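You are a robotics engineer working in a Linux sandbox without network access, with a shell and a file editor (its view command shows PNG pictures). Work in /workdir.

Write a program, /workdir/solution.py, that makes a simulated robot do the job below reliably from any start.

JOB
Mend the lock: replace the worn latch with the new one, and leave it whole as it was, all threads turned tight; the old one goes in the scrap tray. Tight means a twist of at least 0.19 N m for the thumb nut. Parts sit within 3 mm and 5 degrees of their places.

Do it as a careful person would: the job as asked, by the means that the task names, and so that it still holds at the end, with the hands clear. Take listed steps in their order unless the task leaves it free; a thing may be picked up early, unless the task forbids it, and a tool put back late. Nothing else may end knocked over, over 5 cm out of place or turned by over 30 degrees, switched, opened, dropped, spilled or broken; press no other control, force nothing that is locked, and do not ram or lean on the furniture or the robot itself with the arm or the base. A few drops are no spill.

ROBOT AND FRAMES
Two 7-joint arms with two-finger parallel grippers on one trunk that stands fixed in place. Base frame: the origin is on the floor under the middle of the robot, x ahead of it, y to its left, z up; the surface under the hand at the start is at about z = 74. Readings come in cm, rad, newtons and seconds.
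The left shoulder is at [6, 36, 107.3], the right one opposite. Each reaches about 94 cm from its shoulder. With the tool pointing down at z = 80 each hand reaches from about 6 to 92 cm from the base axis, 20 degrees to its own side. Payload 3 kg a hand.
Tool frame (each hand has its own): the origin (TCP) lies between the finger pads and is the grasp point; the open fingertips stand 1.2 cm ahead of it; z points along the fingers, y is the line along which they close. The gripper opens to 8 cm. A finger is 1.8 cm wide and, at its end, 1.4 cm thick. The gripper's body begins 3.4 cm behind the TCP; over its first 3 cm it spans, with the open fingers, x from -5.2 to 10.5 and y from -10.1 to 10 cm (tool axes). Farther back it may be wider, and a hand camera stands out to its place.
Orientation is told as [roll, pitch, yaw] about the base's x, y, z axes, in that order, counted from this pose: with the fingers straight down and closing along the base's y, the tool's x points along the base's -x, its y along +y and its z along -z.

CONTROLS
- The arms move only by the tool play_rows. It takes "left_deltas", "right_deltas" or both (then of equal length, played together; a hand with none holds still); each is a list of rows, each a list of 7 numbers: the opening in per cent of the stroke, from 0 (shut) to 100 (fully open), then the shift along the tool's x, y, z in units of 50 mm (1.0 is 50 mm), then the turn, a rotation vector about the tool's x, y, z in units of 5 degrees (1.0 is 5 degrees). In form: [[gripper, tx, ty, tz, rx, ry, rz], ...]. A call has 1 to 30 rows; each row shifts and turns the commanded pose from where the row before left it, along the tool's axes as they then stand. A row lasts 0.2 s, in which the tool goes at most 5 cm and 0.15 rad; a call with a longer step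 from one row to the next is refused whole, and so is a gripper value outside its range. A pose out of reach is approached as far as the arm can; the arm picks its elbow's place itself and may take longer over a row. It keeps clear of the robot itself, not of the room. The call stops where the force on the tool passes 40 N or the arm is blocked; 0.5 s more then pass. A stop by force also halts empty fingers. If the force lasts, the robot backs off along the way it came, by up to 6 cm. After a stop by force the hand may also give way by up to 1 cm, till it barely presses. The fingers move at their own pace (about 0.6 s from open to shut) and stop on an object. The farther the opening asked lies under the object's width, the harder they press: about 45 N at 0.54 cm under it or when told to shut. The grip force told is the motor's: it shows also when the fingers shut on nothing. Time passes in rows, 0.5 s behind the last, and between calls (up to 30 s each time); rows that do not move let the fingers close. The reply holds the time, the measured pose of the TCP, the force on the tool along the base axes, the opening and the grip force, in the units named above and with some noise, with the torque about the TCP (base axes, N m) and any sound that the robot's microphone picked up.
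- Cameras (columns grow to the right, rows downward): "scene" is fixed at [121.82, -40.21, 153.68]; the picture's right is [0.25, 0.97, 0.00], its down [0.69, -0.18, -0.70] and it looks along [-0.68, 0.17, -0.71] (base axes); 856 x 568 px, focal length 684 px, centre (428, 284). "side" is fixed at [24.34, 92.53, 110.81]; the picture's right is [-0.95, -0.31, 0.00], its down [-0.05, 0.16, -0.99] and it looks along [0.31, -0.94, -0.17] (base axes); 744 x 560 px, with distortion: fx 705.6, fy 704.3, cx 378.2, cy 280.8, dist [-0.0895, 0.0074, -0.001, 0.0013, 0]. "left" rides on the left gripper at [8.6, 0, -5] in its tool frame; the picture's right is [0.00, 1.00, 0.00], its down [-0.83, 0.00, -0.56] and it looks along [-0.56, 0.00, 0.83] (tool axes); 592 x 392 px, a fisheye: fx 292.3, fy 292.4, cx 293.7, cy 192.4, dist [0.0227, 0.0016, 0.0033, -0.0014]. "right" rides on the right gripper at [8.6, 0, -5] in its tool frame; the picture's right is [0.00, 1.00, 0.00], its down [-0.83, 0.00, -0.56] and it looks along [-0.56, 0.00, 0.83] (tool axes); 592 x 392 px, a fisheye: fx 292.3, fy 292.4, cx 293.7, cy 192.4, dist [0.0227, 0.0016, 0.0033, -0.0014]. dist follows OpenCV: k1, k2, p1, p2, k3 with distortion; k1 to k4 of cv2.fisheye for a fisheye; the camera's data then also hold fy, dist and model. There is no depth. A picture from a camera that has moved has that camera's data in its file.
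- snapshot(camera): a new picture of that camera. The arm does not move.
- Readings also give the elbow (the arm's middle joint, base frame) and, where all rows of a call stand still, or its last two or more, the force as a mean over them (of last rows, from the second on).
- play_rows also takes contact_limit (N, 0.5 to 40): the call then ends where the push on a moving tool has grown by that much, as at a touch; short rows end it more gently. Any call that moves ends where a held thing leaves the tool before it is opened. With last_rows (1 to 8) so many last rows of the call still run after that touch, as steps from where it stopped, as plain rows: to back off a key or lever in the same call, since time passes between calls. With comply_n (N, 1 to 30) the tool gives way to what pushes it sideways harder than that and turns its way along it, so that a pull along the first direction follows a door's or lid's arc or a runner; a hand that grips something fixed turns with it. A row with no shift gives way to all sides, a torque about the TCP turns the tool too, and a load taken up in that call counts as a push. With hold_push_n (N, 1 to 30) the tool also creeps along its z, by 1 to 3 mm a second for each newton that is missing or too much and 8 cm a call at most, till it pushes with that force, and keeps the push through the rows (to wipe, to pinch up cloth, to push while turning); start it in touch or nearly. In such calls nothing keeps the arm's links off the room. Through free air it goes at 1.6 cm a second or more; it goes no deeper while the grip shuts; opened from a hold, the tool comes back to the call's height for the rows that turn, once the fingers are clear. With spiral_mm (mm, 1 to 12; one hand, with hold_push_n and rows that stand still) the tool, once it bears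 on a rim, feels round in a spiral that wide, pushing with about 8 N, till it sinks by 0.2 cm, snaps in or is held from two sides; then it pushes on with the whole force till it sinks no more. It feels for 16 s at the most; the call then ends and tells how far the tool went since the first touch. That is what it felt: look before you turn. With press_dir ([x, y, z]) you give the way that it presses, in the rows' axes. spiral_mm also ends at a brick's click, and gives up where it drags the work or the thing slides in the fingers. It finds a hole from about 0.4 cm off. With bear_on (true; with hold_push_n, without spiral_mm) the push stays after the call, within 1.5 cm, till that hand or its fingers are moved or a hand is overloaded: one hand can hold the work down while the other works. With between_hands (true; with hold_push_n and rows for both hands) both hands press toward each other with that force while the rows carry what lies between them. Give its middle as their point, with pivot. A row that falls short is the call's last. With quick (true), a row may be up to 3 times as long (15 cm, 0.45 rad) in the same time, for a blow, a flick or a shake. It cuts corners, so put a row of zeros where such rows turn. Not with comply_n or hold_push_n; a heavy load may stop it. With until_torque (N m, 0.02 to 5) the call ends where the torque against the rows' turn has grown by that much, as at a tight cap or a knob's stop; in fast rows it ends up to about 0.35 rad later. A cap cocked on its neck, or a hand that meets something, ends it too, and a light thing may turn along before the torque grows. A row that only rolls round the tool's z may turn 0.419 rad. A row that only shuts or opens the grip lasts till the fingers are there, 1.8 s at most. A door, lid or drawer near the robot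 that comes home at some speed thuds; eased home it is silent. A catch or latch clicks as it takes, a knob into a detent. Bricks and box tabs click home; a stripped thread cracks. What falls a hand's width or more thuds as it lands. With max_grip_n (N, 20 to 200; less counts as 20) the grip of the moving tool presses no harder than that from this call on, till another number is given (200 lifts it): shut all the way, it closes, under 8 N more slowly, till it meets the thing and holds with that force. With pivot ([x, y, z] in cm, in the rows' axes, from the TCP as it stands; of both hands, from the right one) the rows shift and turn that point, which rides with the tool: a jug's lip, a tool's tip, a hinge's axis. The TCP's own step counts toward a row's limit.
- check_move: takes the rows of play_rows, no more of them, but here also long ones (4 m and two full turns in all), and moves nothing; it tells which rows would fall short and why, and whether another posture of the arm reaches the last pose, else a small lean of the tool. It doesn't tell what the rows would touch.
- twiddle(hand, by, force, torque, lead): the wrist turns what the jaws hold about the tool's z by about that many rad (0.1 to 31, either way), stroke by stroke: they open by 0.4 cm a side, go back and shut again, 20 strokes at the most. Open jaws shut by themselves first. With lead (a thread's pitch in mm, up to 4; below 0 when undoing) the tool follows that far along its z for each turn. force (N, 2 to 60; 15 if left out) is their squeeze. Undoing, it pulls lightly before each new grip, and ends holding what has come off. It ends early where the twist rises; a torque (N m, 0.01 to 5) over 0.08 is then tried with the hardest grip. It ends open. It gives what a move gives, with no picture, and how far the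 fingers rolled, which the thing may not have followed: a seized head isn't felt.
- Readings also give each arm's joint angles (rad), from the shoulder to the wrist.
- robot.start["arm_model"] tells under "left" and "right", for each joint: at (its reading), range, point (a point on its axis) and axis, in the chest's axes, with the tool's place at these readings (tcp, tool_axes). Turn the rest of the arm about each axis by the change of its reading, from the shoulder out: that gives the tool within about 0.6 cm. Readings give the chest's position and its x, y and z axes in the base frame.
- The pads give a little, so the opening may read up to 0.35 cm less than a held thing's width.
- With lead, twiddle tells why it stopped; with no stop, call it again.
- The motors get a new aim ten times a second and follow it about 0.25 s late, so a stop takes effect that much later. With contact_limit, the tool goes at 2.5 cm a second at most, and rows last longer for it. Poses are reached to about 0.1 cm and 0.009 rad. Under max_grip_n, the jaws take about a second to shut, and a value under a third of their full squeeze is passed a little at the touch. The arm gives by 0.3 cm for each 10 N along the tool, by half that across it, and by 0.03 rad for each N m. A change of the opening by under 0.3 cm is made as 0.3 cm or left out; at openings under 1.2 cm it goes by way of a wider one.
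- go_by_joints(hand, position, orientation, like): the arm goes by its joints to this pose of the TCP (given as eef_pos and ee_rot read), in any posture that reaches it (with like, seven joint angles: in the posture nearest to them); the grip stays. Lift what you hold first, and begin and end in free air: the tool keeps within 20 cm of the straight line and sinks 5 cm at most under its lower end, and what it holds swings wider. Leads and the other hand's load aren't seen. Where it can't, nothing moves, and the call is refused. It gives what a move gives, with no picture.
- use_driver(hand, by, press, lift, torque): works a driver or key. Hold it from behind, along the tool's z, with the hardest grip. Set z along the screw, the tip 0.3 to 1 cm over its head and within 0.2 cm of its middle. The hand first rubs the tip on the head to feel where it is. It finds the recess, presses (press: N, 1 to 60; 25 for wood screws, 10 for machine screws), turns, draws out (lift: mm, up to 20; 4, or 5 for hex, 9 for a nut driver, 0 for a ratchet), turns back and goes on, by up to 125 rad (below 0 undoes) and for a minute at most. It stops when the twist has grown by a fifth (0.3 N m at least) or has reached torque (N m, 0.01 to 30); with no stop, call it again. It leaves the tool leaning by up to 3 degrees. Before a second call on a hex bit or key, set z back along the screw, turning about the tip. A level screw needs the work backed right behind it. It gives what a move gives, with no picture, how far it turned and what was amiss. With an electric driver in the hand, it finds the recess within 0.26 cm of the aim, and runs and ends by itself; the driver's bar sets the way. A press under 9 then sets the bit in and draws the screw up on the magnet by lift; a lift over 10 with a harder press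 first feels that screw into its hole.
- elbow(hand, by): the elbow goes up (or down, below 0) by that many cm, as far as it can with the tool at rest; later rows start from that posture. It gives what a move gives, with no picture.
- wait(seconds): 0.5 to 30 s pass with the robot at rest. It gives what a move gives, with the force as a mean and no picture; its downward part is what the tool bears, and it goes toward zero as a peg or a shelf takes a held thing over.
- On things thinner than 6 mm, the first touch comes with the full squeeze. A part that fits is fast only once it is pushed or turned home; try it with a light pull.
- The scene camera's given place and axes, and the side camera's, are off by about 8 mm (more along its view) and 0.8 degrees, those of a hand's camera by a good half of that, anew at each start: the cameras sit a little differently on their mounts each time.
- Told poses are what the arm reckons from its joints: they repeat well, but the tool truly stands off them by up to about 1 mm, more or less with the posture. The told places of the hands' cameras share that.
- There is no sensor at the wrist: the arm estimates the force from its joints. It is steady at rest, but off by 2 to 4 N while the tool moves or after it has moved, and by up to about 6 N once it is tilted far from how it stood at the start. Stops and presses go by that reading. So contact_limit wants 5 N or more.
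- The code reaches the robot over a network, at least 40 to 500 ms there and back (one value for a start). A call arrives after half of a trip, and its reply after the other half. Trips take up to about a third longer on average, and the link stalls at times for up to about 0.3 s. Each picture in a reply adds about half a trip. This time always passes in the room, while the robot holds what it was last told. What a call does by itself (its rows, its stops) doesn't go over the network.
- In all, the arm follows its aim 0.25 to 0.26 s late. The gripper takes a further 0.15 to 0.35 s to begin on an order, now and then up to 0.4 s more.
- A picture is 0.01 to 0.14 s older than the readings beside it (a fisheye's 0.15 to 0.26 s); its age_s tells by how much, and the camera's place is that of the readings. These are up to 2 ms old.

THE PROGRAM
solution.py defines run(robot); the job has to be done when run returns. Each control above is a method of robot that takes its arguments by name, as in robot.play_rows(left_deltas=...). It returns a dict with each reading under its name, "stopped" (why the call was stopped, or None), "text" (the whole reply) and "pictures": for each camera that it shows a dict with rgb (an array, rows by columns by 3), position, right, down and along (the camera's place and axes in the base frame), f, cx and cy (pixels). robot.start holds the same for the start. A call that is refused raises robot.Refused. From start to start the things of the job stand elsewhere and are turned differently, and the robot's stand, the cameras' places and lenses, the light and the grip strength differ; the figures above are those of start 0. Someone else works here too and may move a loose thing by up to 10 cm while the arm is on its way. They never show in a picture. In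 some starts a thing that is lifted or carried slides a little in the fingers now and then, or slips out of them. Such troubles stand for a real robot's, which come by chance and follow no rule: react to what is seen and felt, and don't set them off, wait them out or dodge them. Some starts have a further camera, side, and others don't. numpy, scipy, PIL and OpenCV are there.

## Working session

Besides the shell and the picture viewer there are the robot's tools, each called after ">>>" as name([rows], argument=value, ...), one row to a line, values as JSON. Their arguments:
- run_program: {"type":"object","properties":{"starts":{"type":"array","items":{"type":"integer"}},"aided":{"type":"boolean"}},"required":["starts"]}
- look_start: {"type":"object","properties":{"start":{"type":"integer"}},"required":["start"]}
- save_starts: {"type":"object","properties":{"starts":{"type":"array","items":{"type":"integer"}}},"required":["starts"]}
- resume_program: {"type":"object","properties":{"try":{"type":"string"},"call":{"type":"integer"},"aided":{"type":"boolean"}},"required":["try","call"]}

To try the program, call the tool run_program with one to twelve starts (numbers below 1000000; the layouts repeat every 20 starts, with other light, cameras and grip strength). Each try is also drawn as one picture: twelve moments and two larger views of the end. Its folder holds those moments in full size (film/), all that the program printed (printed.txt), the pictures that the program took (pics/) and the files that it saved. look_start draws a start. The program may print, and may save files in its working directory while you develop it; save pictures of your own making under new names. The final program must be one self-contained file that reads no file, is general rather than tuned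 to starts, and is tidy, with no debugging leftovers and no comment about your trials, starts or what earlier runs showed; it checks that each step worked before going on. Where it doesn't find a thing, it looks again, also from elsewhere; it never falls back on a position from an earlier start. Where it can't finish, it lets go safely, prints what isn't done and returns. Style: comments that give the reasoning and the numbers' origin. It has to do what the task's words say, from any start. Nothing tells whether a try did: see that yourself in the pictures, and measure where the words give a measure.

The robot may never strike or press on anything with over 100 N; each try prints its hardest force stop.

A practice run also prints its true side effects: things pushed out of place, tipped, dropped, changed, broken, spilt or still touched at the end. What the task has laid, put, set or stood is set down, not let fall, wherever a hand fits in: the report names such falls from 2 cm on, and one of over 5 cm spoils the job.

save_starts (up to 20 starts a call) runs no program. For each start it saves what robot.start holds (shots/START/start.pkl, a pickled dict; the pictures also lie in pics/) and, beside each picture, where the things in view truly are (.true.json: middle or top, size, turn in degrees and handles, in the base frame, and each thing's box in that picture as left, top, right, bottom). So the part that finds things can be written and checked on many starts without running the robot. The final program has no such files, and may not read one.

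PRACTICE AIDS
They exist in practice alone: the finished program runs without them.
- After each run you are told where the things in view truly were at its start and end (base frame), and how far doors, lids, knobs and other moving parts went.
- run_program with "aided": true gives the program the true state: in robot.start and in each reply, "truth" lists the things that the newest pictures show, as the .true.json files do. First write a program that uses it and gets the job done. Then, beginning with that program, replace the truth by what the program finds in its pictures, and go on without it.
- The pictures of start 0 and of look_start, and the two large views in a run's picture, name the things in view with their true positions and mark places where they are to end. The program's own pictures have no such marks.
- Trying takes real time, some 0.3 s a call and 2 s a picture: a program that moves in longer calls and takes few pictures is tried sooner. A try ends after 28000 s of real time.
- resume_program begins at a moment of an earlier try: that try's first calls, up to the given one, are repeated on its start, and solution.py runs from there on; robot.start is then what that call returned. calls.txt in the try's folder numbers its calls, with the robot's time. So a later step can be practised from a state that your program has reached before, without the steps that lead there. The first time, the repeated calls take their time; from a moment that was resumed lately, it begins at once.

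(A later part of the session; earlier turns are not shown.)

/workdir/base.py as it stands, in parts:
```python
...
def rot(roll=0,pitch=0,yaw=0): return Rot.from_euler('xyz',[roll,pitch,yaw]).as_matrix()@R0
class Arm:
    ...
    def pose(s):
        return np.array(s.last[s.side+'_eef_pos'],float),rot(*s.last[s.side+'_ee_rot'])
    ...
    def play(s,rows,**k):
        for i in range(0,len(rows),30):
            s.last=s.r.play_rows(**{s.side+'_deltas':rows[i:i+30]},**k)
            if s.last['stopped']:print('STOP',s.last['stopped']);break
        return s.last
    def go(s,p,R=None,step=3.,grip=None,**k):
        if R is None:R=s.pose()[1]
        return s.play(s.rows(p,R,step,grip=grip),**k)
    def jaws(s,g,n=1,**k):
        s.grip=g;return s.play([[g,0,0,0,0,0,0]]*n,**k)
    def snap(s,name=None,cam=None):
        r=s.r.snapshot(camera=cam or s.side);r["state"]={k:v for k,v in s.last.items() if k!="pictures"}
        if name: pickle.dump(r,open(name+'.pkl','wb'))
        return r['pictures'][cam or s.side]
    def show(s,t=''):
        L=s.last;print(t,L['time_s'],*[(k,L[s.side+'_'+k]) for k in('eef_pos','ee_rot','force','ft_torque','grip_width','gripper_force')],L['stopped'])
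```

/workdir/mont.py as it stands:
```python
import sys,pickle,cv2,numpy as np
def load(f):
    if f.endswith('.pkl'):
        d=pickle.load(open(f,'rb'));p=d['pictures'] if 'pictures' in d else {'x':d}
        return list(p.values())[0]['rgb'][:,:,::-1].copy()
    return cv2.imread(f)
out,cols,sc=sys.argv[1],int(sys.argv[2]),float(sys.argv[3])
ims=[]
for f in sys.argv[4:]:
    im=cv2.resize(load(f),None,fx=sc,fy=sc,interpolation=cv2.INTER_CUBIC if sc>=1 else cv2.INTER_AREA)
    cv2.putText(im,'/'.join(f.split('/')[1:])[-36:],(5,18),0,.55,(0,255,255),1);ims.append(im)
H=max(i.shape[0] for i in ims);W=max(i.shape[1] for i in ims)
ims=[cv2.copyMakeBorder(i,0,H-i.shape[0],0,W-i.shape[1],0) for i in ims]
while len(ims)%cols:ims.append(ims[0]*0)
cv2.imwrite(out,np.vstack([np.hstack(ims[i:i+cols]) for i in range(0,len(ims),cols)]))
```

```bash
cd /workdir; R=runs/004_start0; head -60 $R/printed.txt; cat $R/calls.txt; python3 mont.py v/m1.png 3 1.05 $R/{b0,b1,c0,c5,d0}.pkl
```

```text
 2.8 ('eef_pos', [63.53, -17.52, 86.03]) ('ee_rot', [0.003, -0.002, 1.002]) ('force', [0.4, -1.1, 0.6]) ('ft_torque', [0.03, 0.11, -0.21]) ('grip_width', 4.0) ('gripper_force', 0.1) None
 5.9 ('eef_pos', [63.62, -17.68, 80.07]) ('ee_rot', [0.002, 0.005, 0.999]) ('force', [0.5, 0.5, 0.9]) ('ft_torque', [-0.19, 0.05, -0.07]) ('grip_width', 4.0) ('gripper_force', 0.2) None
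 7.8 ('eef_pos', [63.55, -17.68, 80.11]) ('ee_rot', [-0.005, 0.004, 1.0]) ('force', [-3.0, -0.2, 1.8]) ('ft_torque', [-0.08, 0.07, -0.07]) ('grip_width', 2.54) ('gripper_force', 26.6) None
time_s: 32.3
right_eef_pos: [63.63, -17.62, 80.21]
right_ee_rot: [0.002, 0.0, -2.143]
right_force: [1.4, 0.1, 0.1]
right_mean force: [1.38, 0.05, 0.12]
right_ft_torque: [-0.11, 0.16, 0.01]
right_grip_width: 3.95
right_gripper_force: 0.1
right_joint angles: [-0.403, 0.77, 0.73, 1.95, -0.777, 0.726, -3.339]
right_elbow: [32.49, -41.3, 125.7]
fingers rolled: -6.283
strokes: 3
['stopped', 'text', 'time_s', 'fingers rolled', 'strokes', 'truth', 'pictures']
   truth [([63.6, -17.6, 79.3], -90.0, 0), ([60.2, -27.0, 79.2], -90.0, 0)]
time_s: 66.7
right_eef_pos: [63.64, -17.59, 80.3]
right_ee_rot: [0.002, 0.001, -2.147]
right_force: [1.2, 0.2, 0.6]
right_mean force: [1.16, 0.17, 0.62]
right_ft_torque: [-0.1, 0.2, -0.09]
right_grip_width: 3.94
right_gripper_force: 0.0
right_joint angles: [-0.419, 0.778, 0.747, 1.95, -0.791, 0.733, -3.328]
right_elbow: [32.51, -41.6, 125.61]
fingers rolled: -6.283
strokes: 3
['stopped', 'text', 'time_s', 'fingers rolled', 'strokes', 'truth', 'pictures']
   truth [([63.6, -17.6, 79.4], -89.0, 0), ([60.2, -27.0, 79.2], -90.0, 0)]
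time_s: 101.0
right_eef_pos: [63.61, -17.61, 80.37]
right_ee_rot: [0.0, -0.002, -2.152]
right_force: [0.6, 0.4, 0.3]
right_mean force: [0.57, 0.37, 0.31]
right_ft_torque: [-0.13, 0.04, 0.01]
right_grip_width: 3.94
right_gripper_force: 0.1
right_joint angles: [-0.426, 0.782, 0.756, 1.946, -0.796, 0.744, -3.321]
right_elbow: [32.51, -41.79, 125.51]
fingers rolled: -6.283
strokes: 3
['stopped', 'text', 'time_s', 'fingers rolled', 'strokes', 'truth', 'pictures']
   truth [([63.6, -17.6, 79.5], -89.0, 0), ([60.2, -27.0, 79.2], -90.0, 0)]
time_s: 135.1
right_eef_pos: [63.61, -17.66, 80.49]
right_ee_rot: [0.003, 0.002, -2.152]
right_force: [0.1, 0.2, 0.2]
right_mean force: [0.0, 0.2, 0.31]
right_ft_torque: [-0.1, -0.05, -0.16]
right_grip_width: 3.94
right_gripper_force: 0.1
right_joint angles: [-0.431, 0.778, 0.759, 1.951, -0.801, 0.738, -3.318]
right_elbow: [32.39, -41.91, 125.62]
fingers rolled: -6.283
strokes: 3
['stopped', 'text', 'time_s', 'fingers rolled', 'strokes', 'truth', 'pictures']
   truth [([63.6, -17.6, 79.6], -88.0, 0), ([60.2, -27.0, 79.2], -90.0, 0)]
time_s: 170.0
1 2.8 s play_rows
2 5.9 s play_rows
3 6.1 s snapshot
4 7.8 s play_rows
5 7.9 s snapshot
6 32.3 s twiddle
7 32.4 s snapshot
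8 32.6 s snapshot
9 66.7 s twiddle
10 67.0 s snapshot
11 67.2 s snapshot
12 101.0 s twiddle
13 101.1 s snapshot
14 101.3 s snapshot
15 135.1 s twiddle
16 135.2 s snapshot
17 135.4 s snapshot
18 170.0 s twiddle
19 170.1 s snapshot
20 170.3 s snapshot
21 204.8 s twiddle
22 204.9 s snapshot
23 205.1 s snapshot
24 206.7 s play_rows
25 206.8 s snapshot
26 207.0 s snapshot
```

View /workdir/v/m1.png

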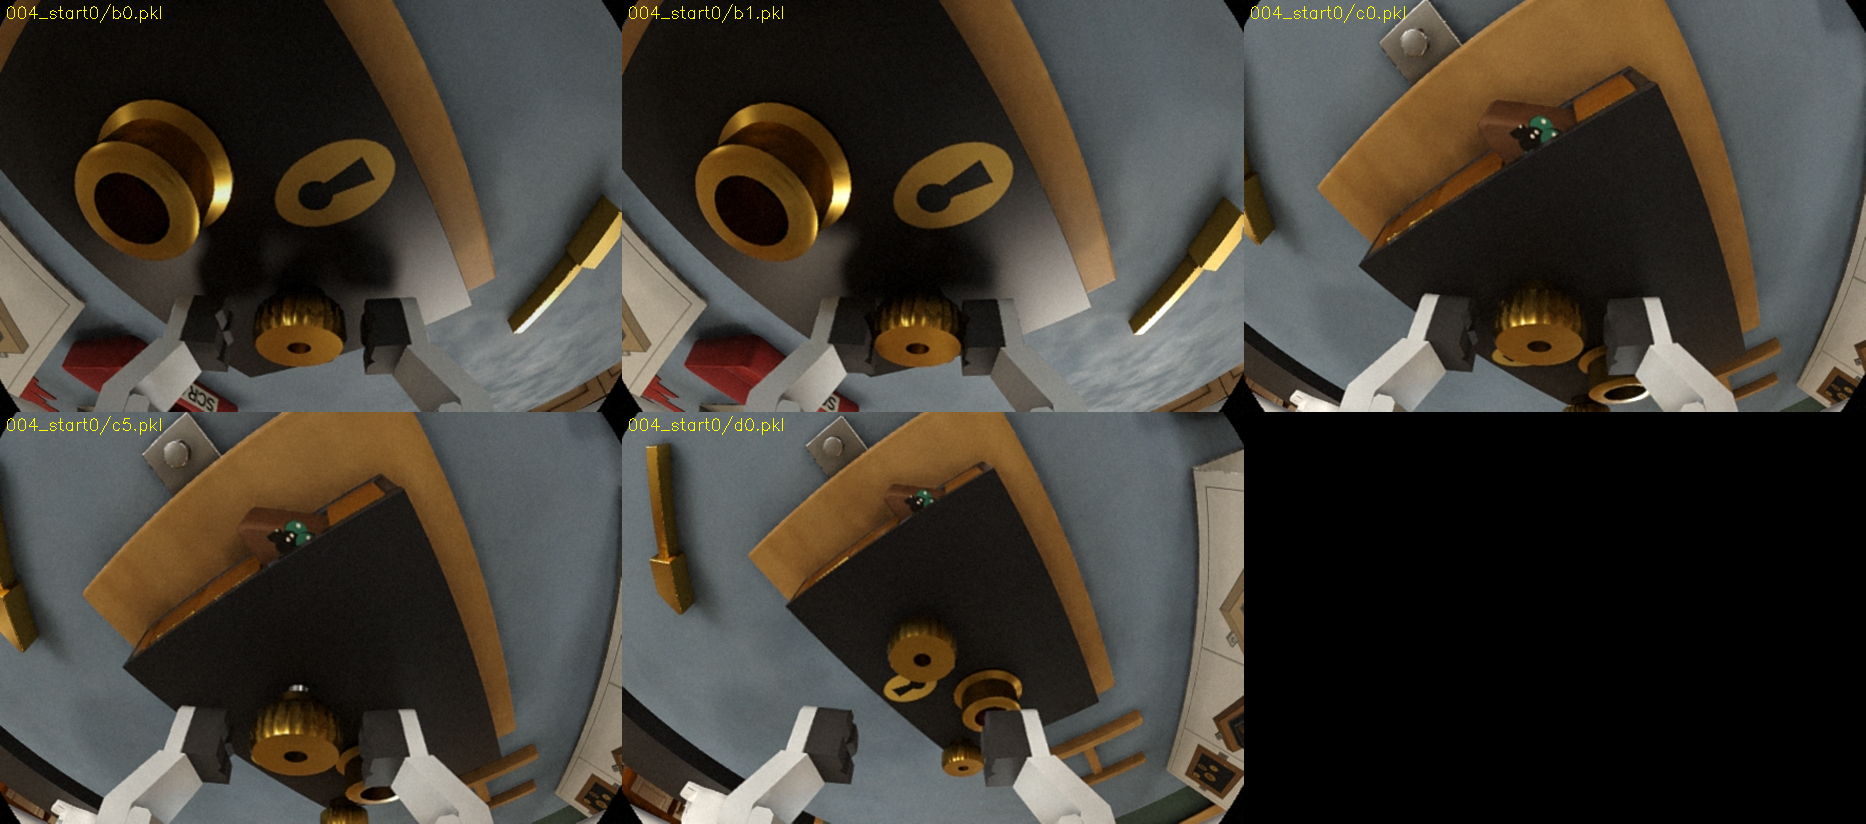

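```bash
cd /workdir; cat >> base.py <<'E'
def tr(r,n='thumb'): print('   truth',[(t['name'],t['centre'],t['yaw'],t.get('tilt')) for t in r.get('truth',[]) if n in t['name'] and 'centre' in t])
def extra(r):
    print('   >>',[l for l in r['text'].split('\n') if not l.startswith(('left','chest','right','time'))])
E
cat base.py > solution.py; cat >> solution.py <<'E'
def run(robot):
    a=Arm(robot,'right')
    for i in range(8):
        a.last=robot.twiddle(hand='right',by=-3.0,force=20,lead=-1.0)
        a.show();extra(a.last);tr(robot.snapshot(camera='scene'))
        if a.last['right_grip_width']<2.7:break
    a.grip=0 if a.last['right_grip_width']<2.7 else 50
    a.snap('c0')
    a.go(a.pose()[0]+[0,0,4],step=1);a.show();a.snap('d0');tr(robot.snapshot(camera='scene'))
    a.go([63.6,-17.6,85],rot(yaw=2.5));a.go([63.6,-17.6,85],rot(yaw=0));a.snap('d1')
    a.go([52,-22,85],rot(yaw=0));a.go([52,-22,77],rot(yaw=0));a.show()
    a.go([52,-22,75],rot(yaw=0),contact_limit=5,step=.2);a.show();extra(a.last);tr(robot.snapshot(camera='scene'));a.snap('d2')
    a.jaws(50);a.go([52,-22,85]);a.snap('d3');tr(robot.snapshot(camera='scene'))
    a.go([60.2,-27,85],rot(yaw=1));a.go([60.2,-27,80.1],rot(yaw=1),step=1)
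    for i in range(4):
        a.last=robot.twiddle(hand='right',by=-31,force=20,lead=-1.0,torque=.6)
        a.show();extra(a.last);tr(robot.snapshot(camera='scene'))
        if a.last['right_grip_width']<2.7:break
    a.grip=0 if a.last['right_grip_width']<2.7 else 50
    a.go(a.pose()[0]+[0,0,4],step=1);a.show();a.snap('e0');tr(robot.snapshot(camera='scene'))
E
```

```text
(no output)
```

>>> resume_program(try="runs/004_start0", call=21, aided=true)

```text
start 0: the program ran to its end; ended at 533 s after 31 calls; force stops 0; side effects: none; picture: runs/005_start0/film.png
truly, at the start (base frame, cm): new latch middle [52.2, -5.3, 74.8], turned 44.0 degrees; lock cover middle [64.0, -21.0, 79.0], turned -90.0 degrees; thumb nut middle [63.6, -17.6, 79.2], turned -90.0 degrees; thumb nut middle [60.2, -27.0, 79.2], turned -90.0 degrees; worn latch middle [66.2, -17.8, 77.0], turned -90.0 degrees; lock scrap top [86.0, -8.7, 74.4], turned -100.0 degrees; cover rest middle [67.0, -45.5, 74.6], turned -90.0 degrees; leaflet middle [88.0, -41.2, 87.3], turned -95.0 degrees
truly, at the end (base frame, cm): new latch middle [52.2, -5.3, 74.8], turned 44.0 degrees; lock cover middle [64.0, -21.0, 79.0], turned -90.0 degrees; thumb nut middle [52.0, -22.0, 74.9], turned 157.0 degrees; thumb nut middle [60.2, -27.0, 79.8], turned 94.0 degrees; worn latch middle [66.2, -17.8, 77.0], turned -90.0 degrees; lock scrap top [86.0, -8.7, 74.4], turned -100.0 degrees; cover rest middle [67.0, -45.5, 74.6], turned -90.0 degrees; leaflet middle [88.0, -41.2, 87.3], turned -95.0 degrees; scrap tray middle [86.0, -8.7, 75.5], turned -100.0 degrees
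far along as the tool got
 237.4 ('eef_pos', [52.0, -21.98, 75.86]) ('ee_rot', [0.004, 0.002, -0.005]) ('force', [0.4, -0.4, -0.1]) ('ft_torque', [0.01, 0.07, -0.06]) ('grip_width', 2.51) ('gripper_force', 26.3) stopped in row 8 (right hand): the force on the tool changed by as much as was asked; the commanded pose now lies on the row's line, as far along as the tool got
   >> ["stopped in row 8 (right hand): the force on the tool changed by as much as was asked; the commanded pose now lies on the row's line, as far along as the tool got"]
   truth [('thumb nut', [52.0, -22.0, 74.9], 157.0, 0), ('thumb nut', [60.2, -27.0, 79.2], -90.0, 0)]
   truth [('thumb nut', [52.0, -22.0, 74.9], 157.0, 0), ('thumb nut', [60.2, -27.0, 79.2], -90.0, 0)]
 312.0 ('eef_pos', [60.22, -27.01, 80.46]) ('ee_rot', [0.01, 0.0, -2.133]) ('force', [0.5, 1.0, 0.8]) ('ft_torque', [-0.19, 0.08, -0.21]) ('grip_width', 4.06) ('gripper_force', 0.0) None
   >> ['fingers rolled: -15.708', 'strokes: 6']
   truth [('thumb nut', [52.0, -22.0, 74.9], 157.0, 0), ('thumb nut', [60.2, -27.0, 79.4], 90.0, 0)]
 387.5 ('eef_pos', [60.22, -27.01, 80.8]) ('ee_rot', [0.008, 0.007, -2.126]) ('force', [2.1, 0.0, -1.1]) ('ft_torque', [-0.22, 0.3, -0.07]) ('grip_width', 4.06) ('gripper_force', 0.1) None
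   >> ['fingers rolled: -15.708', 'strokes: 6']
   truth [('thumb nut', [52.0, -22.0, 74.9], 157.0, 0), ('thumb nut', [60.2, -27.0, 79.7], -89.0, 0)]
 466.9 ('eef_pos', [60.19, -26.99, 81.04]) ('ee_rot', [0.0, 0.014, -3.098]) ('force', [1.0, 1.3, 0.7]) ('ft_torque', [-0.31, 0.09, -0.05]) ('grip_width', 4.0) ('gripper_force', 0.0) the twist at the wrist rose to the torque asked for
   >> ['fingers rolled: -11.013', 'strokes: 7', 'stopped: the twist at the wrist rose to the torque asked for']
   truth [('thumb nut', [52.0, -22.0, 74.9], 157.0, 0), ('thumb nut', [60.2, -27.0, 79.8], 93.0, 0)]
 530.6 ('eef_pos', [60.21, -27.03, 81.59]) ('ee_rot', [0.016, 0.016, -2.06]) ('force', [1.5, 1.9, 0.4]) ('ft_torque', [-0.34, 0.24, -0.16]) ('grip_width', 4.01) ('gripper_force', 0.0) None
   >> ['fingers rolled: -13.614', 'strokes: 5']
   truth [('thumb nut', [52.0, -22.0, 74.9], 157.0, 0), ('thumb nut', [60.2, -27.0, 79.8], 94.0, 0)]
 532.3 ('eef_pos', [60.22, -27.09, 85.59]) ('ee_rot', [0.016, 0.018, -2.06]) ('force', [1.7, 1.2, 1.2]) ('ft_torque', [-0.26, 0.21, -0.17]) ('grip_width', 4.01) ('gripper_force', 0.0) None
   truth [('thumb nut', [52.0, -22.0, 74.9], 157.0, 0), ('thumb nut', [60.2, -27.0, 79.8], 94.0, 0)]
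```

```bash
cd /workdir; R=runs/005_start0; head -20 $R/printed.txt; cat $R/calls.txt | tr '\n' ';'; python3 mont.py v/m1.png 3 1.05 $R/{c0,d0,d1,d2,d3,e0}.pkl
```

```text
 221.7 ('eef_pos', [63.63, -17.56, 81.28]) ('ee_rot', [-0.005, 0.0, -2.157]) ('force', [1.2, 0.4, -0.9]) ('ft_torque', [-0.27, 0.18, -0.2]) ('grip_width', 2.53) ('gripper_force', 17.5) it has come off its thread and is still held
   >> ['fingers rolled: -2.094', 'strokes: 2', 'stopped: it has come off its thread and is still held']
   truth [('thumb nut', [63.6, -17.6, 80.3], 34.0, 0), ('thumb nut', [60.2, -27.0, 79.2], -90.0, 0)]
 223.6 ('eef_pos', [63.64, -17.56, 85.33]) ('ee_rot', [-0.003, 0.0, -2.157]) ('force', [1.7, 0.4, -0.5]) ('ft_torque', [-0.26, 0.24, -0.09]) ('grip_width', 2.51) ('gripper_force', 25.8) None
   truth [('thumb nut', [63.6, -17.6, 84.3], 34.0, 0), ('thumb nut', [60.2, -27.0, 79.2], -90.0, 0)]
 235.1 ('eef_pos', [52.03, -21.96, 77.13]) ('ee_rot', [0.005, 0.0, 0.005]) ('force', [0.4, 0.9, 0.8]) ('ft_torque', [-0.25, 0.03, -0.05]) ('grip_width', 2.51) ('gripper_force', 26.2) None
STOP stopped in row 8 (right hand): the force on the tool changed by as much as was asked; the commanded pose now lies on the row's line, as far along as the tool got
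 237.4 ('eef_pos', [52.0, -21.98, 75.86]) ('ee_rot', [0.004, 0.002, -0.005]) ('force', [0.4, -0.4, -0.1]) ('ft_torque', [0.01, 0.07, -0.06]) ('grip_width', 2.51) ('gripper_force', 26.3) stopped in row 8 (right hand): the force on the tool changed by as much as was asked; the commanded pose now lies on the row's line, as far along as the tool got
   >> ["stopped in row 8 (right hand): the force on the tool changed by as much as was asked; the commanded pose now lies on the row's line, as far along as the tool got"]
   truth [('thumb nut', [52.0, -22.0, 74.9], 157.0, 0), ('thumb nut', [60.2, -27.0, 79.2], -90.0, 0)]
   truth [('thumb nut', [52.0, -22.0, 74.9], 157.0, 0), ('thumb nut', [60.2, -27.0, 79.2], -90.0, 0)]
 312.0 ('eef_pos', [60.22, -27.01, 80.46]) ('ee_rot', [0.01, 0.0, -2.133]) ('force', [0.5, 1.0, 0.8]) ('ft_torque', [-0.19, 0.08, -0.21]) ('grip_width', 4.06) ('gripper_force', 0.0) None
   >> ['fingers rolled: -15.708', 'strokes: 6']
   truth [('thumb nut', [52.0, -22.0, 74.9], 157.0, 0), ('thumb nut', [60.2, -27.0, 79.4], 90.0, 0)]
 387.5 ('eef_pos', [60.22, -27.01, 80.8]) ('ee_rot', [0.008, 0.007, -2.126]) ('force', [2.1, 0.0, -1.1]) ('ft_torque', [-0.22, 0.3, -0.07]) ('grip_width', 4.06) ('gripper_force', 0.1) None
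   >> ['fingers rolled: -15.708', 'strokes: 6']
   truth [('thumb nut', [52.0, -22.0, 74.9], 157.0, 0), ('thumb nut', [60.2, -27.0, 79.7], -89.0, 0)]
 466.9 ('eef_pos', [60.19, -26.99, 81.04]) ('ee_rot', [0.0, 0.014, -3.098]) ('force', [1.0, 1.3, 0.7]) ('ft_torque', [-0.31, 0.09, -0.05]) ('grip_width', 4.0) ('gripper_force', 0.0) the twist at the wrist rose to the torque asked for
   >> ['fingers rolled: -11.013', 'strokes: 7', 'stopped: the twist at the wrist rose to the torque asked for']
   truth [('thumb nut', [52.0, -22.0, 74.9], 157.0, 0), ('thumb nut', [60.2, -27.0, 79.8], 93.0, 0)]
1 2.8 s play_rows;2 5.9 s play_rows;3 6.1 s snapshot;4 7.8 s play_rows;5 7.9 s snapshot;6 32.3 s twiddle;7 32.4 s snapshot;8 32.6 s snapshot;9 66.7 s twiddle;10 67.0 s snapshot;11 67.2 s snapshot;12 101.0 s twiddle;13 101.1 s snapshot;14 101.3 s snapshot;15 135.1 s twiddle;16 135.2 s snapshot;17 135.4 s snapshot;18 170.0 s twiddle;19 170.1 s snapshot;20 170.3 s snapshot;21 204.8 s twiddle;22 221.7 s twiddle;23 221.9 s snapshot;24 222.1 s snapshot;25 223.6 s play_rows;26 223.8 s snapshot;27 224.0 s snapshot;28 227.3 s play_rows;29 232.0 s play_rows;30 232.1 s snapshot;31 233.8 s play_rows;32 235.1 s play_rows;33 237.4 s play_rows;34 237.5 s snapshot;35 237.7 s snapshot;36 239.0 s play_rows;37 240.5 s play_rows;38 240.6 s snapshot;39 240.8 s snapshot;40 243.3 s play_rows;41 244.9 s play_rows;42 312.0 s twiddle;43 312.1 s snapshot;44 387.5 s twiddle;45 387.6 s snapshot;46 466.9 s twiddle;47 467.1 s snapshot;48 530.6 s twiddle;49 530.7 s snapshot;50 532.3 s play_rows;51 532.4 s snapshot;52 532.6 s snapshot;
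```

View /workdir/v/m1.png

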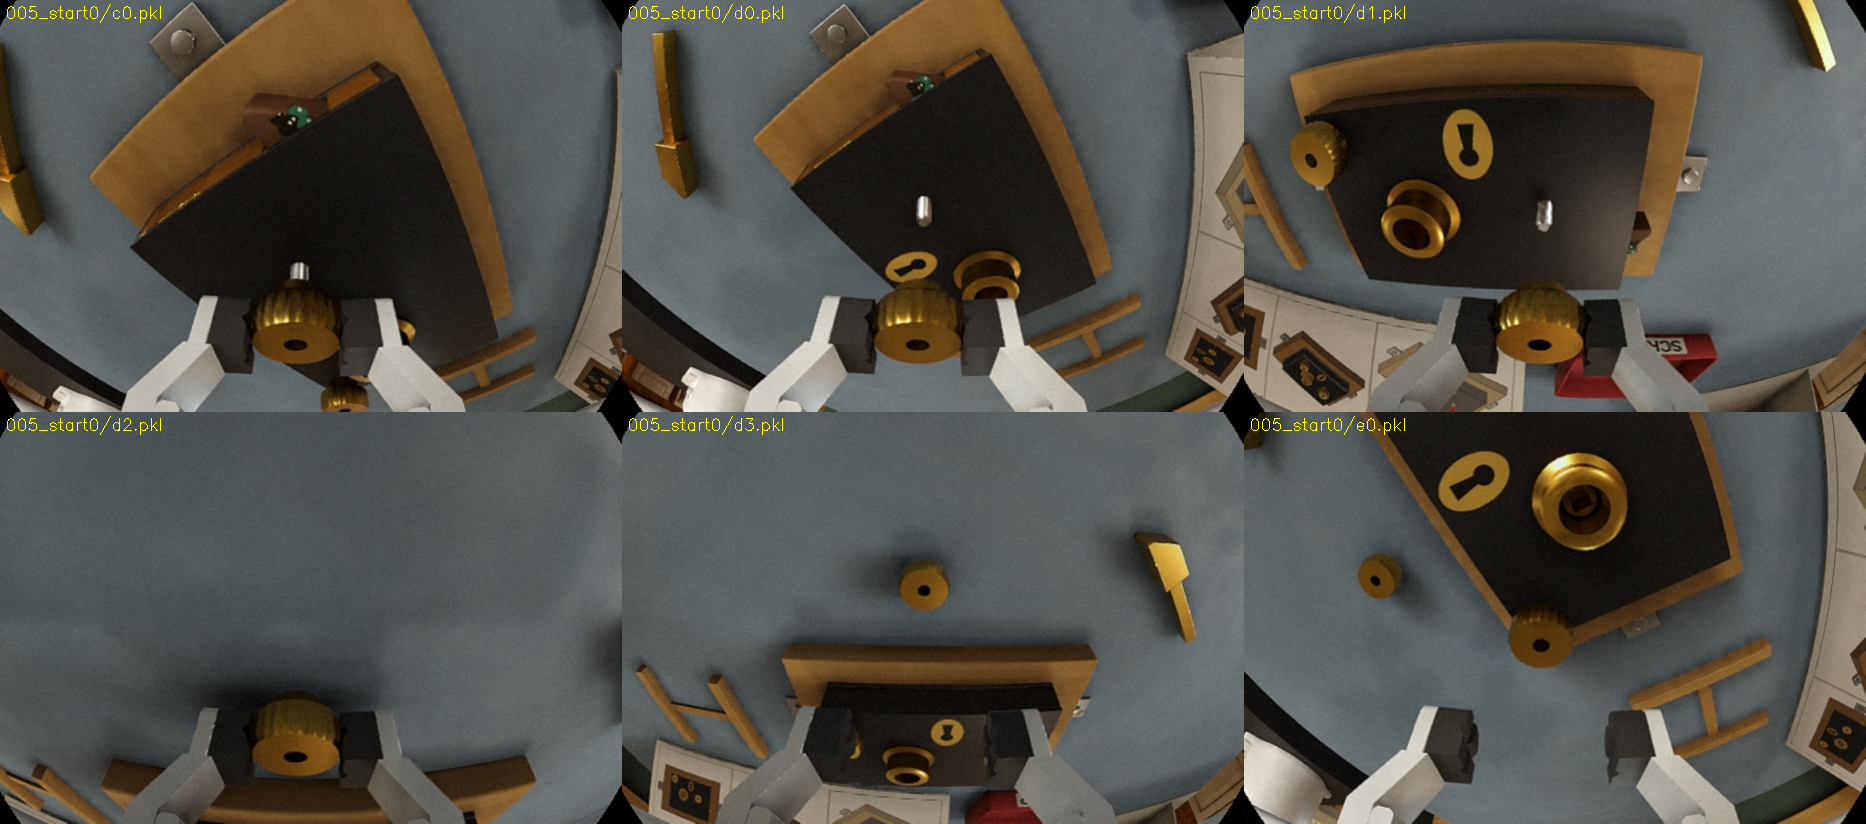

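```bash
cd /workdir; cat base.py > solution.py; cat >> solution.py <<'E'
def run(robot):
    a=Arm(robot,'right');a.grip=50
    sc=lambda:tr(robot.snapshot(camera='scene'))
    a.snap('c0');sc()
    a.go([60.2,-27,80.7],rot(yaw=1.6));a.show();a.go([60.2,-27,80.7],rot(yaw=0));a.show();a.snap('c1')
    a.jaws(0,max_grip_n=40);a.show('grip')
    a.go(a.pose()[0]+[0,0,.6],step=.2,contact_limit=8);a.show('pull');sc();a.snap('c2')
    for i in range(4):
        a.play([[0,0,0,0,0,0,-.2/np.radians(5)]]*3);a.show('turn');sc()
    a.go(a.pose()[0]+[0,0,1],step=.2,contact_limit=8);a.show('pull');sc();a.snap('c3')
E
```

```text
(no output)
```

>>> resume_program(try="runs/005_start0", call=46, aided=true)

```text
start 0: the program ran to its end; ended at 485 s after 20 calls; force stops 0; side effects: lock nut1 is still touched; picture: runs/006_start0/film.png
truly, at the start (base frame, cm): new latch middle [52.2, -5.3, 74.8], turned 44.0 degrees; lock cover middle [64.0, -21.0, 79.0], turned -90.0 degrees; thumb nut middle [63.6, -17.6, 79.2], turned -90.0 degrees; thumb nut middle [60.2, -27.0, 79.2], turned -90.0 degrees; worn latch middle [66.2, -17.8, 77.0], turned -90.0 degrees; lock scrap top [86.0, -8.7, 74.4], turned -100.0 degrees; cover rest middle [67.0, -45.5, 74.6], turned -90.0 degrees; leaflet middle [88.0, -41.2, 87.3], turned -95.0 degrees
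truly, at the end (base frame, cm): new latch middle [52.2, -5.3, 74.8], turned 44.0 degrees; lock cover middle [64.0, -21.0, 79.0], turned -90.0 degrees; thumb nut middle [52.0, -22.0, 74.9], turned 157.0 degrees; thumb nut middle [60.2, -27.0, 79.8], turned 94.0 degrees; worn latch middle [66.2, -17.8, 77.0], turned -90.0 degrees; lock scrap top [86.0, -8.7, 74.4], turned -100.0 degrees; cover rest middle [67.0, -45.5, 74.6], turned -90.0 degrees; leaflet middle [88.0, -41.2, 87.3], turned -95.0 degrees; scrap tray middle [86.0, -8.7, 75.5], turned -100.0 degrees
]) ('ft_torque', [-0.2, 0.09, -0.11]) ('grip_width', 2.53) ('gripper_force', 39.4) None
STOP stopped in row 3 (right hand): the force on the tool changed by as much as was asked; the commanded pose now lies on the row's line, as far along as the tool got
pull 476.7 ('eef_pos', [60.21, -26.99, 80.65]) ('ee_rot', [-0.005, 0.005, 0.0]) ('force', [0.4, 1.8, 1.7]) ('ft_torque', [-0.36, 0.19, -0.07]) ('grip_width', 2.53) ('gripper_force', 39.0) stopped in row 3 (right hand): the force on the tool changed by as much as was asked; the commanded pose now lies on the row's line, as far along as the tool got
   truth [('thumb nut', [52.0, -22.0, 74.9], 157.0, 0), ('thumb nut', [60.2, -27.0, 79.8], 93.0, 0)]
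turn 478.4 ('eef_pos', [60.22, -27.0, 80.65]) ('ee_rot', [0.0, 0.005, 0.597]) ('force', [0.5, 1.2, 0.0]) ('ft_torque', [-0.31, -0.02, -0.27]) ('grip_width', 2.54) ('gripper_force', 39.6) None
   truth [('thumb nut', [52.0, -22.0, 74.9], 157.0, 0), ('thumb nut', [60.2, -27.0, 79.8], 94.0, 0)]
turn 479.8 ('eef_pos', [60.24, -26.98, 80.67]) ('ee_rot', [0.0, 0.007, 1.194]) ('force', [1.5, 0.3, 0.0]) ('ft_torque', [-0.14, 0.24, -0.13]) ('grip_width', 2.53) ('gripper_force', 39.1) None
   truth [('thumb nut', [52.0, -22.0, 74.9], 157.0, 0), ('thumb nut', [60.2, -27.0, 79.8], 94.0, 0)]
turn 481.3 ('eef_pos', [60.22, -26.96, 80.69]) ('ee_rot', [0.003, 0.001, 1.802]) ('force', [0.3, 0.3, 0.9]) ('ft_torque', [-0.14, 0.09, -0.2]) ('grip_width', 2.51) ('gripper_force', 38.2) None
   truth [('thumb nut', [52.0, -22.0, 74.9], 157.0, 0), ('thumb nut', [60.2, -27.0, 79.8], 94.0, 0)]
turn 482.8 ('eef_pos', [60.22, -26.98, 80.71]) ('ee_rot', [0.002, 0.002, 2.404]) ('force', [1.0, -0.3, 2.6]) ('ft_torque', [-0.17, 0.24, -0.07]) ('grip_width', 2.48) ('gripper_force', 36.9) None
   truth [('thumb nut', [52.0, -22.0, 74.9], 157.0, 0), ('thumb nut', [60.2, -27.0, 79.8], 94.0, 0)]
STOP stopped in row 3 (right hand): the force on the tool changed by as much as was asked; the commanded pose now lies on the row's line, as far along as the tool got
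pull 484.3 ('eef_pos', [60.2, -26.98, 80.72]) ('ee_rot', [0.004, 0.002, 2.402]) ('force', [1.0, 0.9, 0.0]) ('ft_torque', [-0.27, 0.09, -0.11]) ('grip_width', 2.47) ('gripper_force', 36.0) stopped in row 3 (right hand): the force on the tool changed by as much as was asked; the commanded pose now lies on the row's line, as far along as the tool got
   truth [('thumb nut', [52.0, -22.0, 74.9], 157.0, 0), ('thumb nut', [60.2, -27.0, 79.8], 94.0, 0)]
```

```bash
cd /workdir; R=runs/006_start0; head -8 $R/printed.txt; python3 mont.py v/m1.png 2 1.5 $R/{c0,c1,c2,c3}.pkl
```

```text
   truth [('thumb nut', [52.0, -22.0, 74.9], 157.0, 0), ('thumb nut', [60.2, -27.0, 79.8], 93.0, 0)]
 470.6 ('eef_pos', [60.23, -26.97, 80.67]) ('ee_rot', [-0.003, -0.002, 1.599]) ('force', [0.1, 0.7, 1.2]) ('ft_torque', [-0.09, 0.08, -0.05]) ('grip_width', 4.0) ('gripper_force', 0.0) None
 473.8 ('eef_pos', [60.22, -27.02, 80.66]) ('ee_rot', [0.002, 0.002, -0.005]) ('force', [0.3, 0.9, 0.4]) ('ft_torque', [-0.22, 0.05, -0.18]) ('grip_width', 4.0) ('gripper_force', 0.0) None
grip 475.5 ('eef_pos', [60.21, -26.99, 80.65]) ('ee_rot', [-0.004, 0.005, 0.0]) ('force', [1.3, 1.1, 0.1]) ('ft_torque', [-0.2, 0.09, -0.11]) ('grip_width', 2.53) ('gripper_force', 39.4) None
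STOP stopped in row 3 (right hand): the force on the tool changed by as much as was asked; the commanded pose now lies on the row's line, as far along as the tool got
pull 476.7 ('eef_pos', [60.21, -26.99, 80.65]) ('ee_rot', [-0.005, 0.005, 0.0]) ('force', [0.4, 1.8, 1.7]) ('ft_torque', [-0.36, 0.19, -0.07]) ('grip_width', 2.53) ('gripper_force', 39.0) stopped in row 3 (right hand): the force on the tool changed by as much as was asked; the commanded pose now lies on the row's line, as far along as the tool got
   truth [('thumb nut', [52.0, -22.0, 74.9], 157.0, 0), ('thumb nut', [60.2, -27.0, 79.8], 93.0, 0)]
turn 478.4 ('eef_pos', [60.22, -27.0, 80.65]) ('ee_rot', [0.0, 0.005, 0.597]) ('force', [0.5, 1.2, 0.0]) ('ft_torque', [-0.31, -0.02, -0.27]) ('grip_width', 2.54) ('gripper_force', 39.6) None
```

View /workdir/v/m1.png

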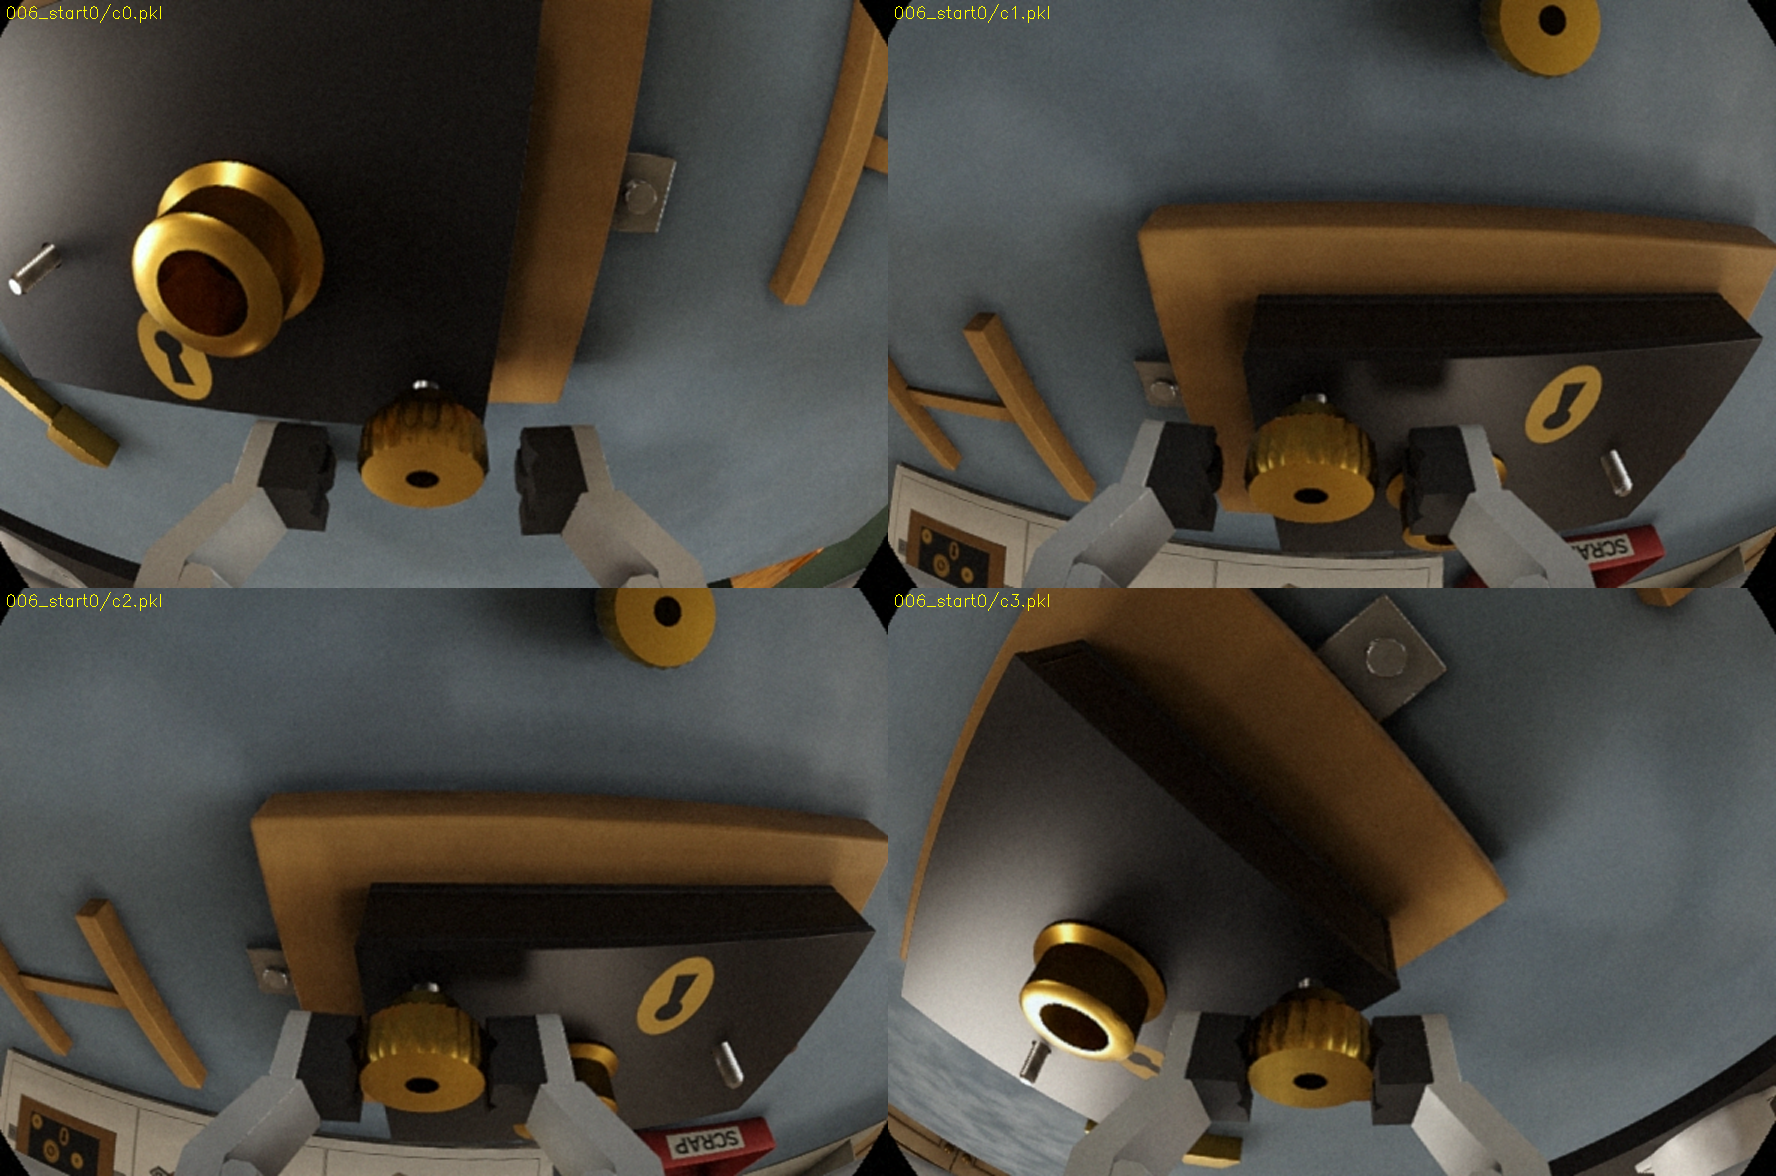

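```bash
cd /workdir; cat >> base.py <<'E'
def brief(a,t='',truth=None):
    L=a.last;s=a.side
    x=''
    if truth:
        x=[(q['centre'],q['yaw'],q.get('tilt')) for q in a.r.snapshot(camera='scene').get('truth',[]) if truth in q['name'] and 'centre' in q]
    print(t,L['time_s'],L[s+'_eef_pos'],L[s+'_ee_rot'],'F',L.get(s+'_mean force',L[s+'_force']),'T',L[s+'_ft_torque'],'w',L[s+'_grip_width'],L[s+'_gripper_force'],(L['stopped'] or '')[:60],x)
def spin(a,ang,dz=0,step=.4,tail=0,**k):
    n=max(1,int(np.ceil(abs(ang)/step)))
    return a.play([[a.grip,0,0,dz/5/n,0,0,ang/n/np.radians(5)]]*n+[[a.grip,0,0,0,0,0,0]]*tail,**k)
E
cat base.py > solution.py; cat >> solution.py <<'E'
def run(robot):
    a=Arm(robot,'right');a.grip=50
    a.go([60.2,-27,80.7],rot(yaw=2.5));
    a.jaws(0,max_grip_n=40);brief(a,'grip')
    for i in range(4):
        spin(a,0,-.08,tail=3);brief(a,'pull','thumb')
    a.go([60.2,-27,80.7]);brief(a)
    for i in range(4):
        spin(a,.6);brief(a,'back','thumb')
        spin(a,0,-.3,tail=3);brief(a,'pull','thumb')
        if a.pose()[0][2]>80.95:break
        a.go([60.2,-27,80.7]);brief(a)
    a.go(a.pose()[0]+[0,0,1],step=.2,contact_limit=8);brief(a,'end','thumb')
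E
```

```text
(no output)
```

>>> resume_program(try="runs/005_start0", call=46, aided=true)

```text
start 0: the program ran to its end; ended at 497 s after 33 calls; force stops 0; side effects: none; picture: runs/007_start0/film.png
truly, at the start (base frame, cm): new latch middle [52.2, -5.3, 74.8], turned 44.0 degrees; lock cover middle [64.0, -21.0, 79.0], turned -90.0 degrees; thumb nut middle [63.6, -17.6, 79.2], turned -90.0 degrees; thumb nut middle [60.2, -27.0, 79.2], turned -90.0 degrees; worn latch middle [66.2, -17.8, 77.0], turned -90.0 degrees; lock scrap top [86.0, -8.7, 74.4], turned -100.0 degrees; cover rest middle [67.0, -45.5, 74.6], turned -90.0 degrees; leaflet middle [88.0, -41.2, 87.3], turned -95.0 degrees
truly, at the end (base frame, cm): new latch middle [52.2, -5.3, 74.8], turned 44.0 degrees; lock cover middle [64.0, -21.0, 79.0], turned -90.0 degrees; thumb nut middle [52.0, -22.0, 74.9], turned 157.0 degrees; thumb nut middle [60.2, -27.0, 79.8], turned -39.0 degrees; worn latch middle [66.2, -17.8, 77.0], turned -90.0 degrees; lock scrap top [86.0, -8.7, 74.4], turned -100.0 degrees; cover rest middle [67.0, -45.5, 74.6], turned -90.0 degrees; leaflet middle [88.0, -41.2, 87.3], turned -95.0 degrees; scrap tray middle [86.0, -8.7, 75.5], turned -100.0 degrees
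0.2, -27.0, 80.0], 92.0, 0)]
pull 478.1 [60.21, -26.99, 81.0] [-0.004, 0.002, 2.496] F [0.76, 0.27, -0.41] T [-0.18, 0.1, -0.09] w 2.5 39.4  [([52.0, -22.0, 74.9], 157.0, 0), ([60.2, -27.0, 80.1], 92.0, 0)]
 479.2 [60.23, -26.98, 80.72] [-0.004, 0.002, 2.496] F [1.3, 0.3, -0.4] T [-0.22, 0.08, -0.13] w 2.5 39.2  
back 480.2 [60.23, -26.96, 80.69] [-0.003, 0.0, 1.901] F [1.7, 2.8, -0.9] T [-0.2, 0.32, -0.1] w 2.5 38.8  [([52.0, -22.0, 74.9], 157.0, 0), ([60.2, -27.0, 79.8], 59.0, 0)]
pull 481.9 [60.23, -26.96, 80.69] [-0.003, 0.0, 1.902] F [3.94, 2.18, -7.22] T [-0.22, 0.27, -0.11] w 2.5 39.2  [([52.0, -22.0, 74.9], 157.0, 0), ([60.2, -27.0, 79.8], 59.0, 0)]
 483.0 [60.23, -26.96, 80.7] [-0.003, 0.0, 1.902] F [4.5, 4.1, -7.5] T [-0.21, 0.31, -0.11] w 2.5 39.8  
back 484.0 [60.23, -27.0, 80.7] [-0.004, 0.002, 1.297] F [6.7, 4.2, -8.1] T [-0.16, 0.02, -0.09] w 2.48 38.6  [([52.0, -22.0, 74.9], 157.0, 0), ([60.2, -27.0, 79.8], 28.0, 0)]
pull 485.8 [60.23, -27.0, 80.71] [-0.002, 0.003, 1.297] F [9.74, 4.91, -14.64] T [-0.19, 0.03, -0.1] w 2.48 38.6  [([52.0, -22.0, 74.9], 157.0, 0), ([60.2, -27.0, 79.8], 28.0, 0)]
 486.9 [60.23, -27.0, 80.71] [-0.002, 0.003, 1.297] F [9.6, 4.8, -14.4] T [-0.17, 0.03, -0.11] w 2.48 38.9  
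back 487.9 [60.2, -27.0, 80.73] [0.0, 0.0, 0.695] F [10.6, 3.2, -12.8] T [-0.15, 0.12, 0.03] w 2.46 37.3  [([52.0, -22.0, 74.9], 157.0, 0), ([60.2, -27.0, 79.8], -6.0, 0)]
pull 489.6 [60.14, -27.05, 80.89] [0.002, 0.002, 0.693] F [8.92, 1.82, -15.64] T [-0.1, 0.26, -0.11] w 2.46 37.8  [([52.0, -22.0, 74.9], 157.0, 0), ([60.2, -27.0, 79.8], -6.0, 0)]
 490.6 [60.14, -27.05, 80.89] [0.002, 0.004, 0.693] F [7.0, -0.2, -12.3] T [-0.1, 0.28, -0.1] w 2.46 37.8  
back 491.9 [60.12, -26.97, 80.9] [0.0, 0.005, 0.099] F [3.1, 3.7, -14.4] T [-0.14, 0.04, -0.06] w 2.46 37.8  [([52.0, -22.0, 74.9], 157.0, 0), ([60.2, -27.0, 79.8], -39.0, 0)]
pull 493.6 [60.12, -26.97, 80.91] [0.0, 0.007, 0.099] F [5.24, 4.06, -19.03] T [-0.15, 0.07, -0.07] w 2.46 38.2  [([52.0, -22.0, 74.9], 157.0, 0), ([60.2, -27.0, 79.8], -39.0, 0)]
 494.6 [60.12, -26.97, 80.91] [0.0, 0.009, 0.099] F [0.3, 4.1, -13.4] T [-0.15, 0.11, -0.07] w 2.46 37.8  
STOP stopped in row 5 (right hand): the held thing left the tool; the commanded pose is now the measured one
end 496.8 [60.24, -26.96, 82.55] [0.0, 0.004, 0.098] F [0.7, 0.7, 0.4] T [-0.26, 0.16, -0.11] w 0.1 0.1 stopped in row 5 (right hand): the held thing left the tool; [([52.0, -22.0, 74.9], 157.0, 0), ([60.2, -27.0, 79.8], -39.0, 0)]
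```

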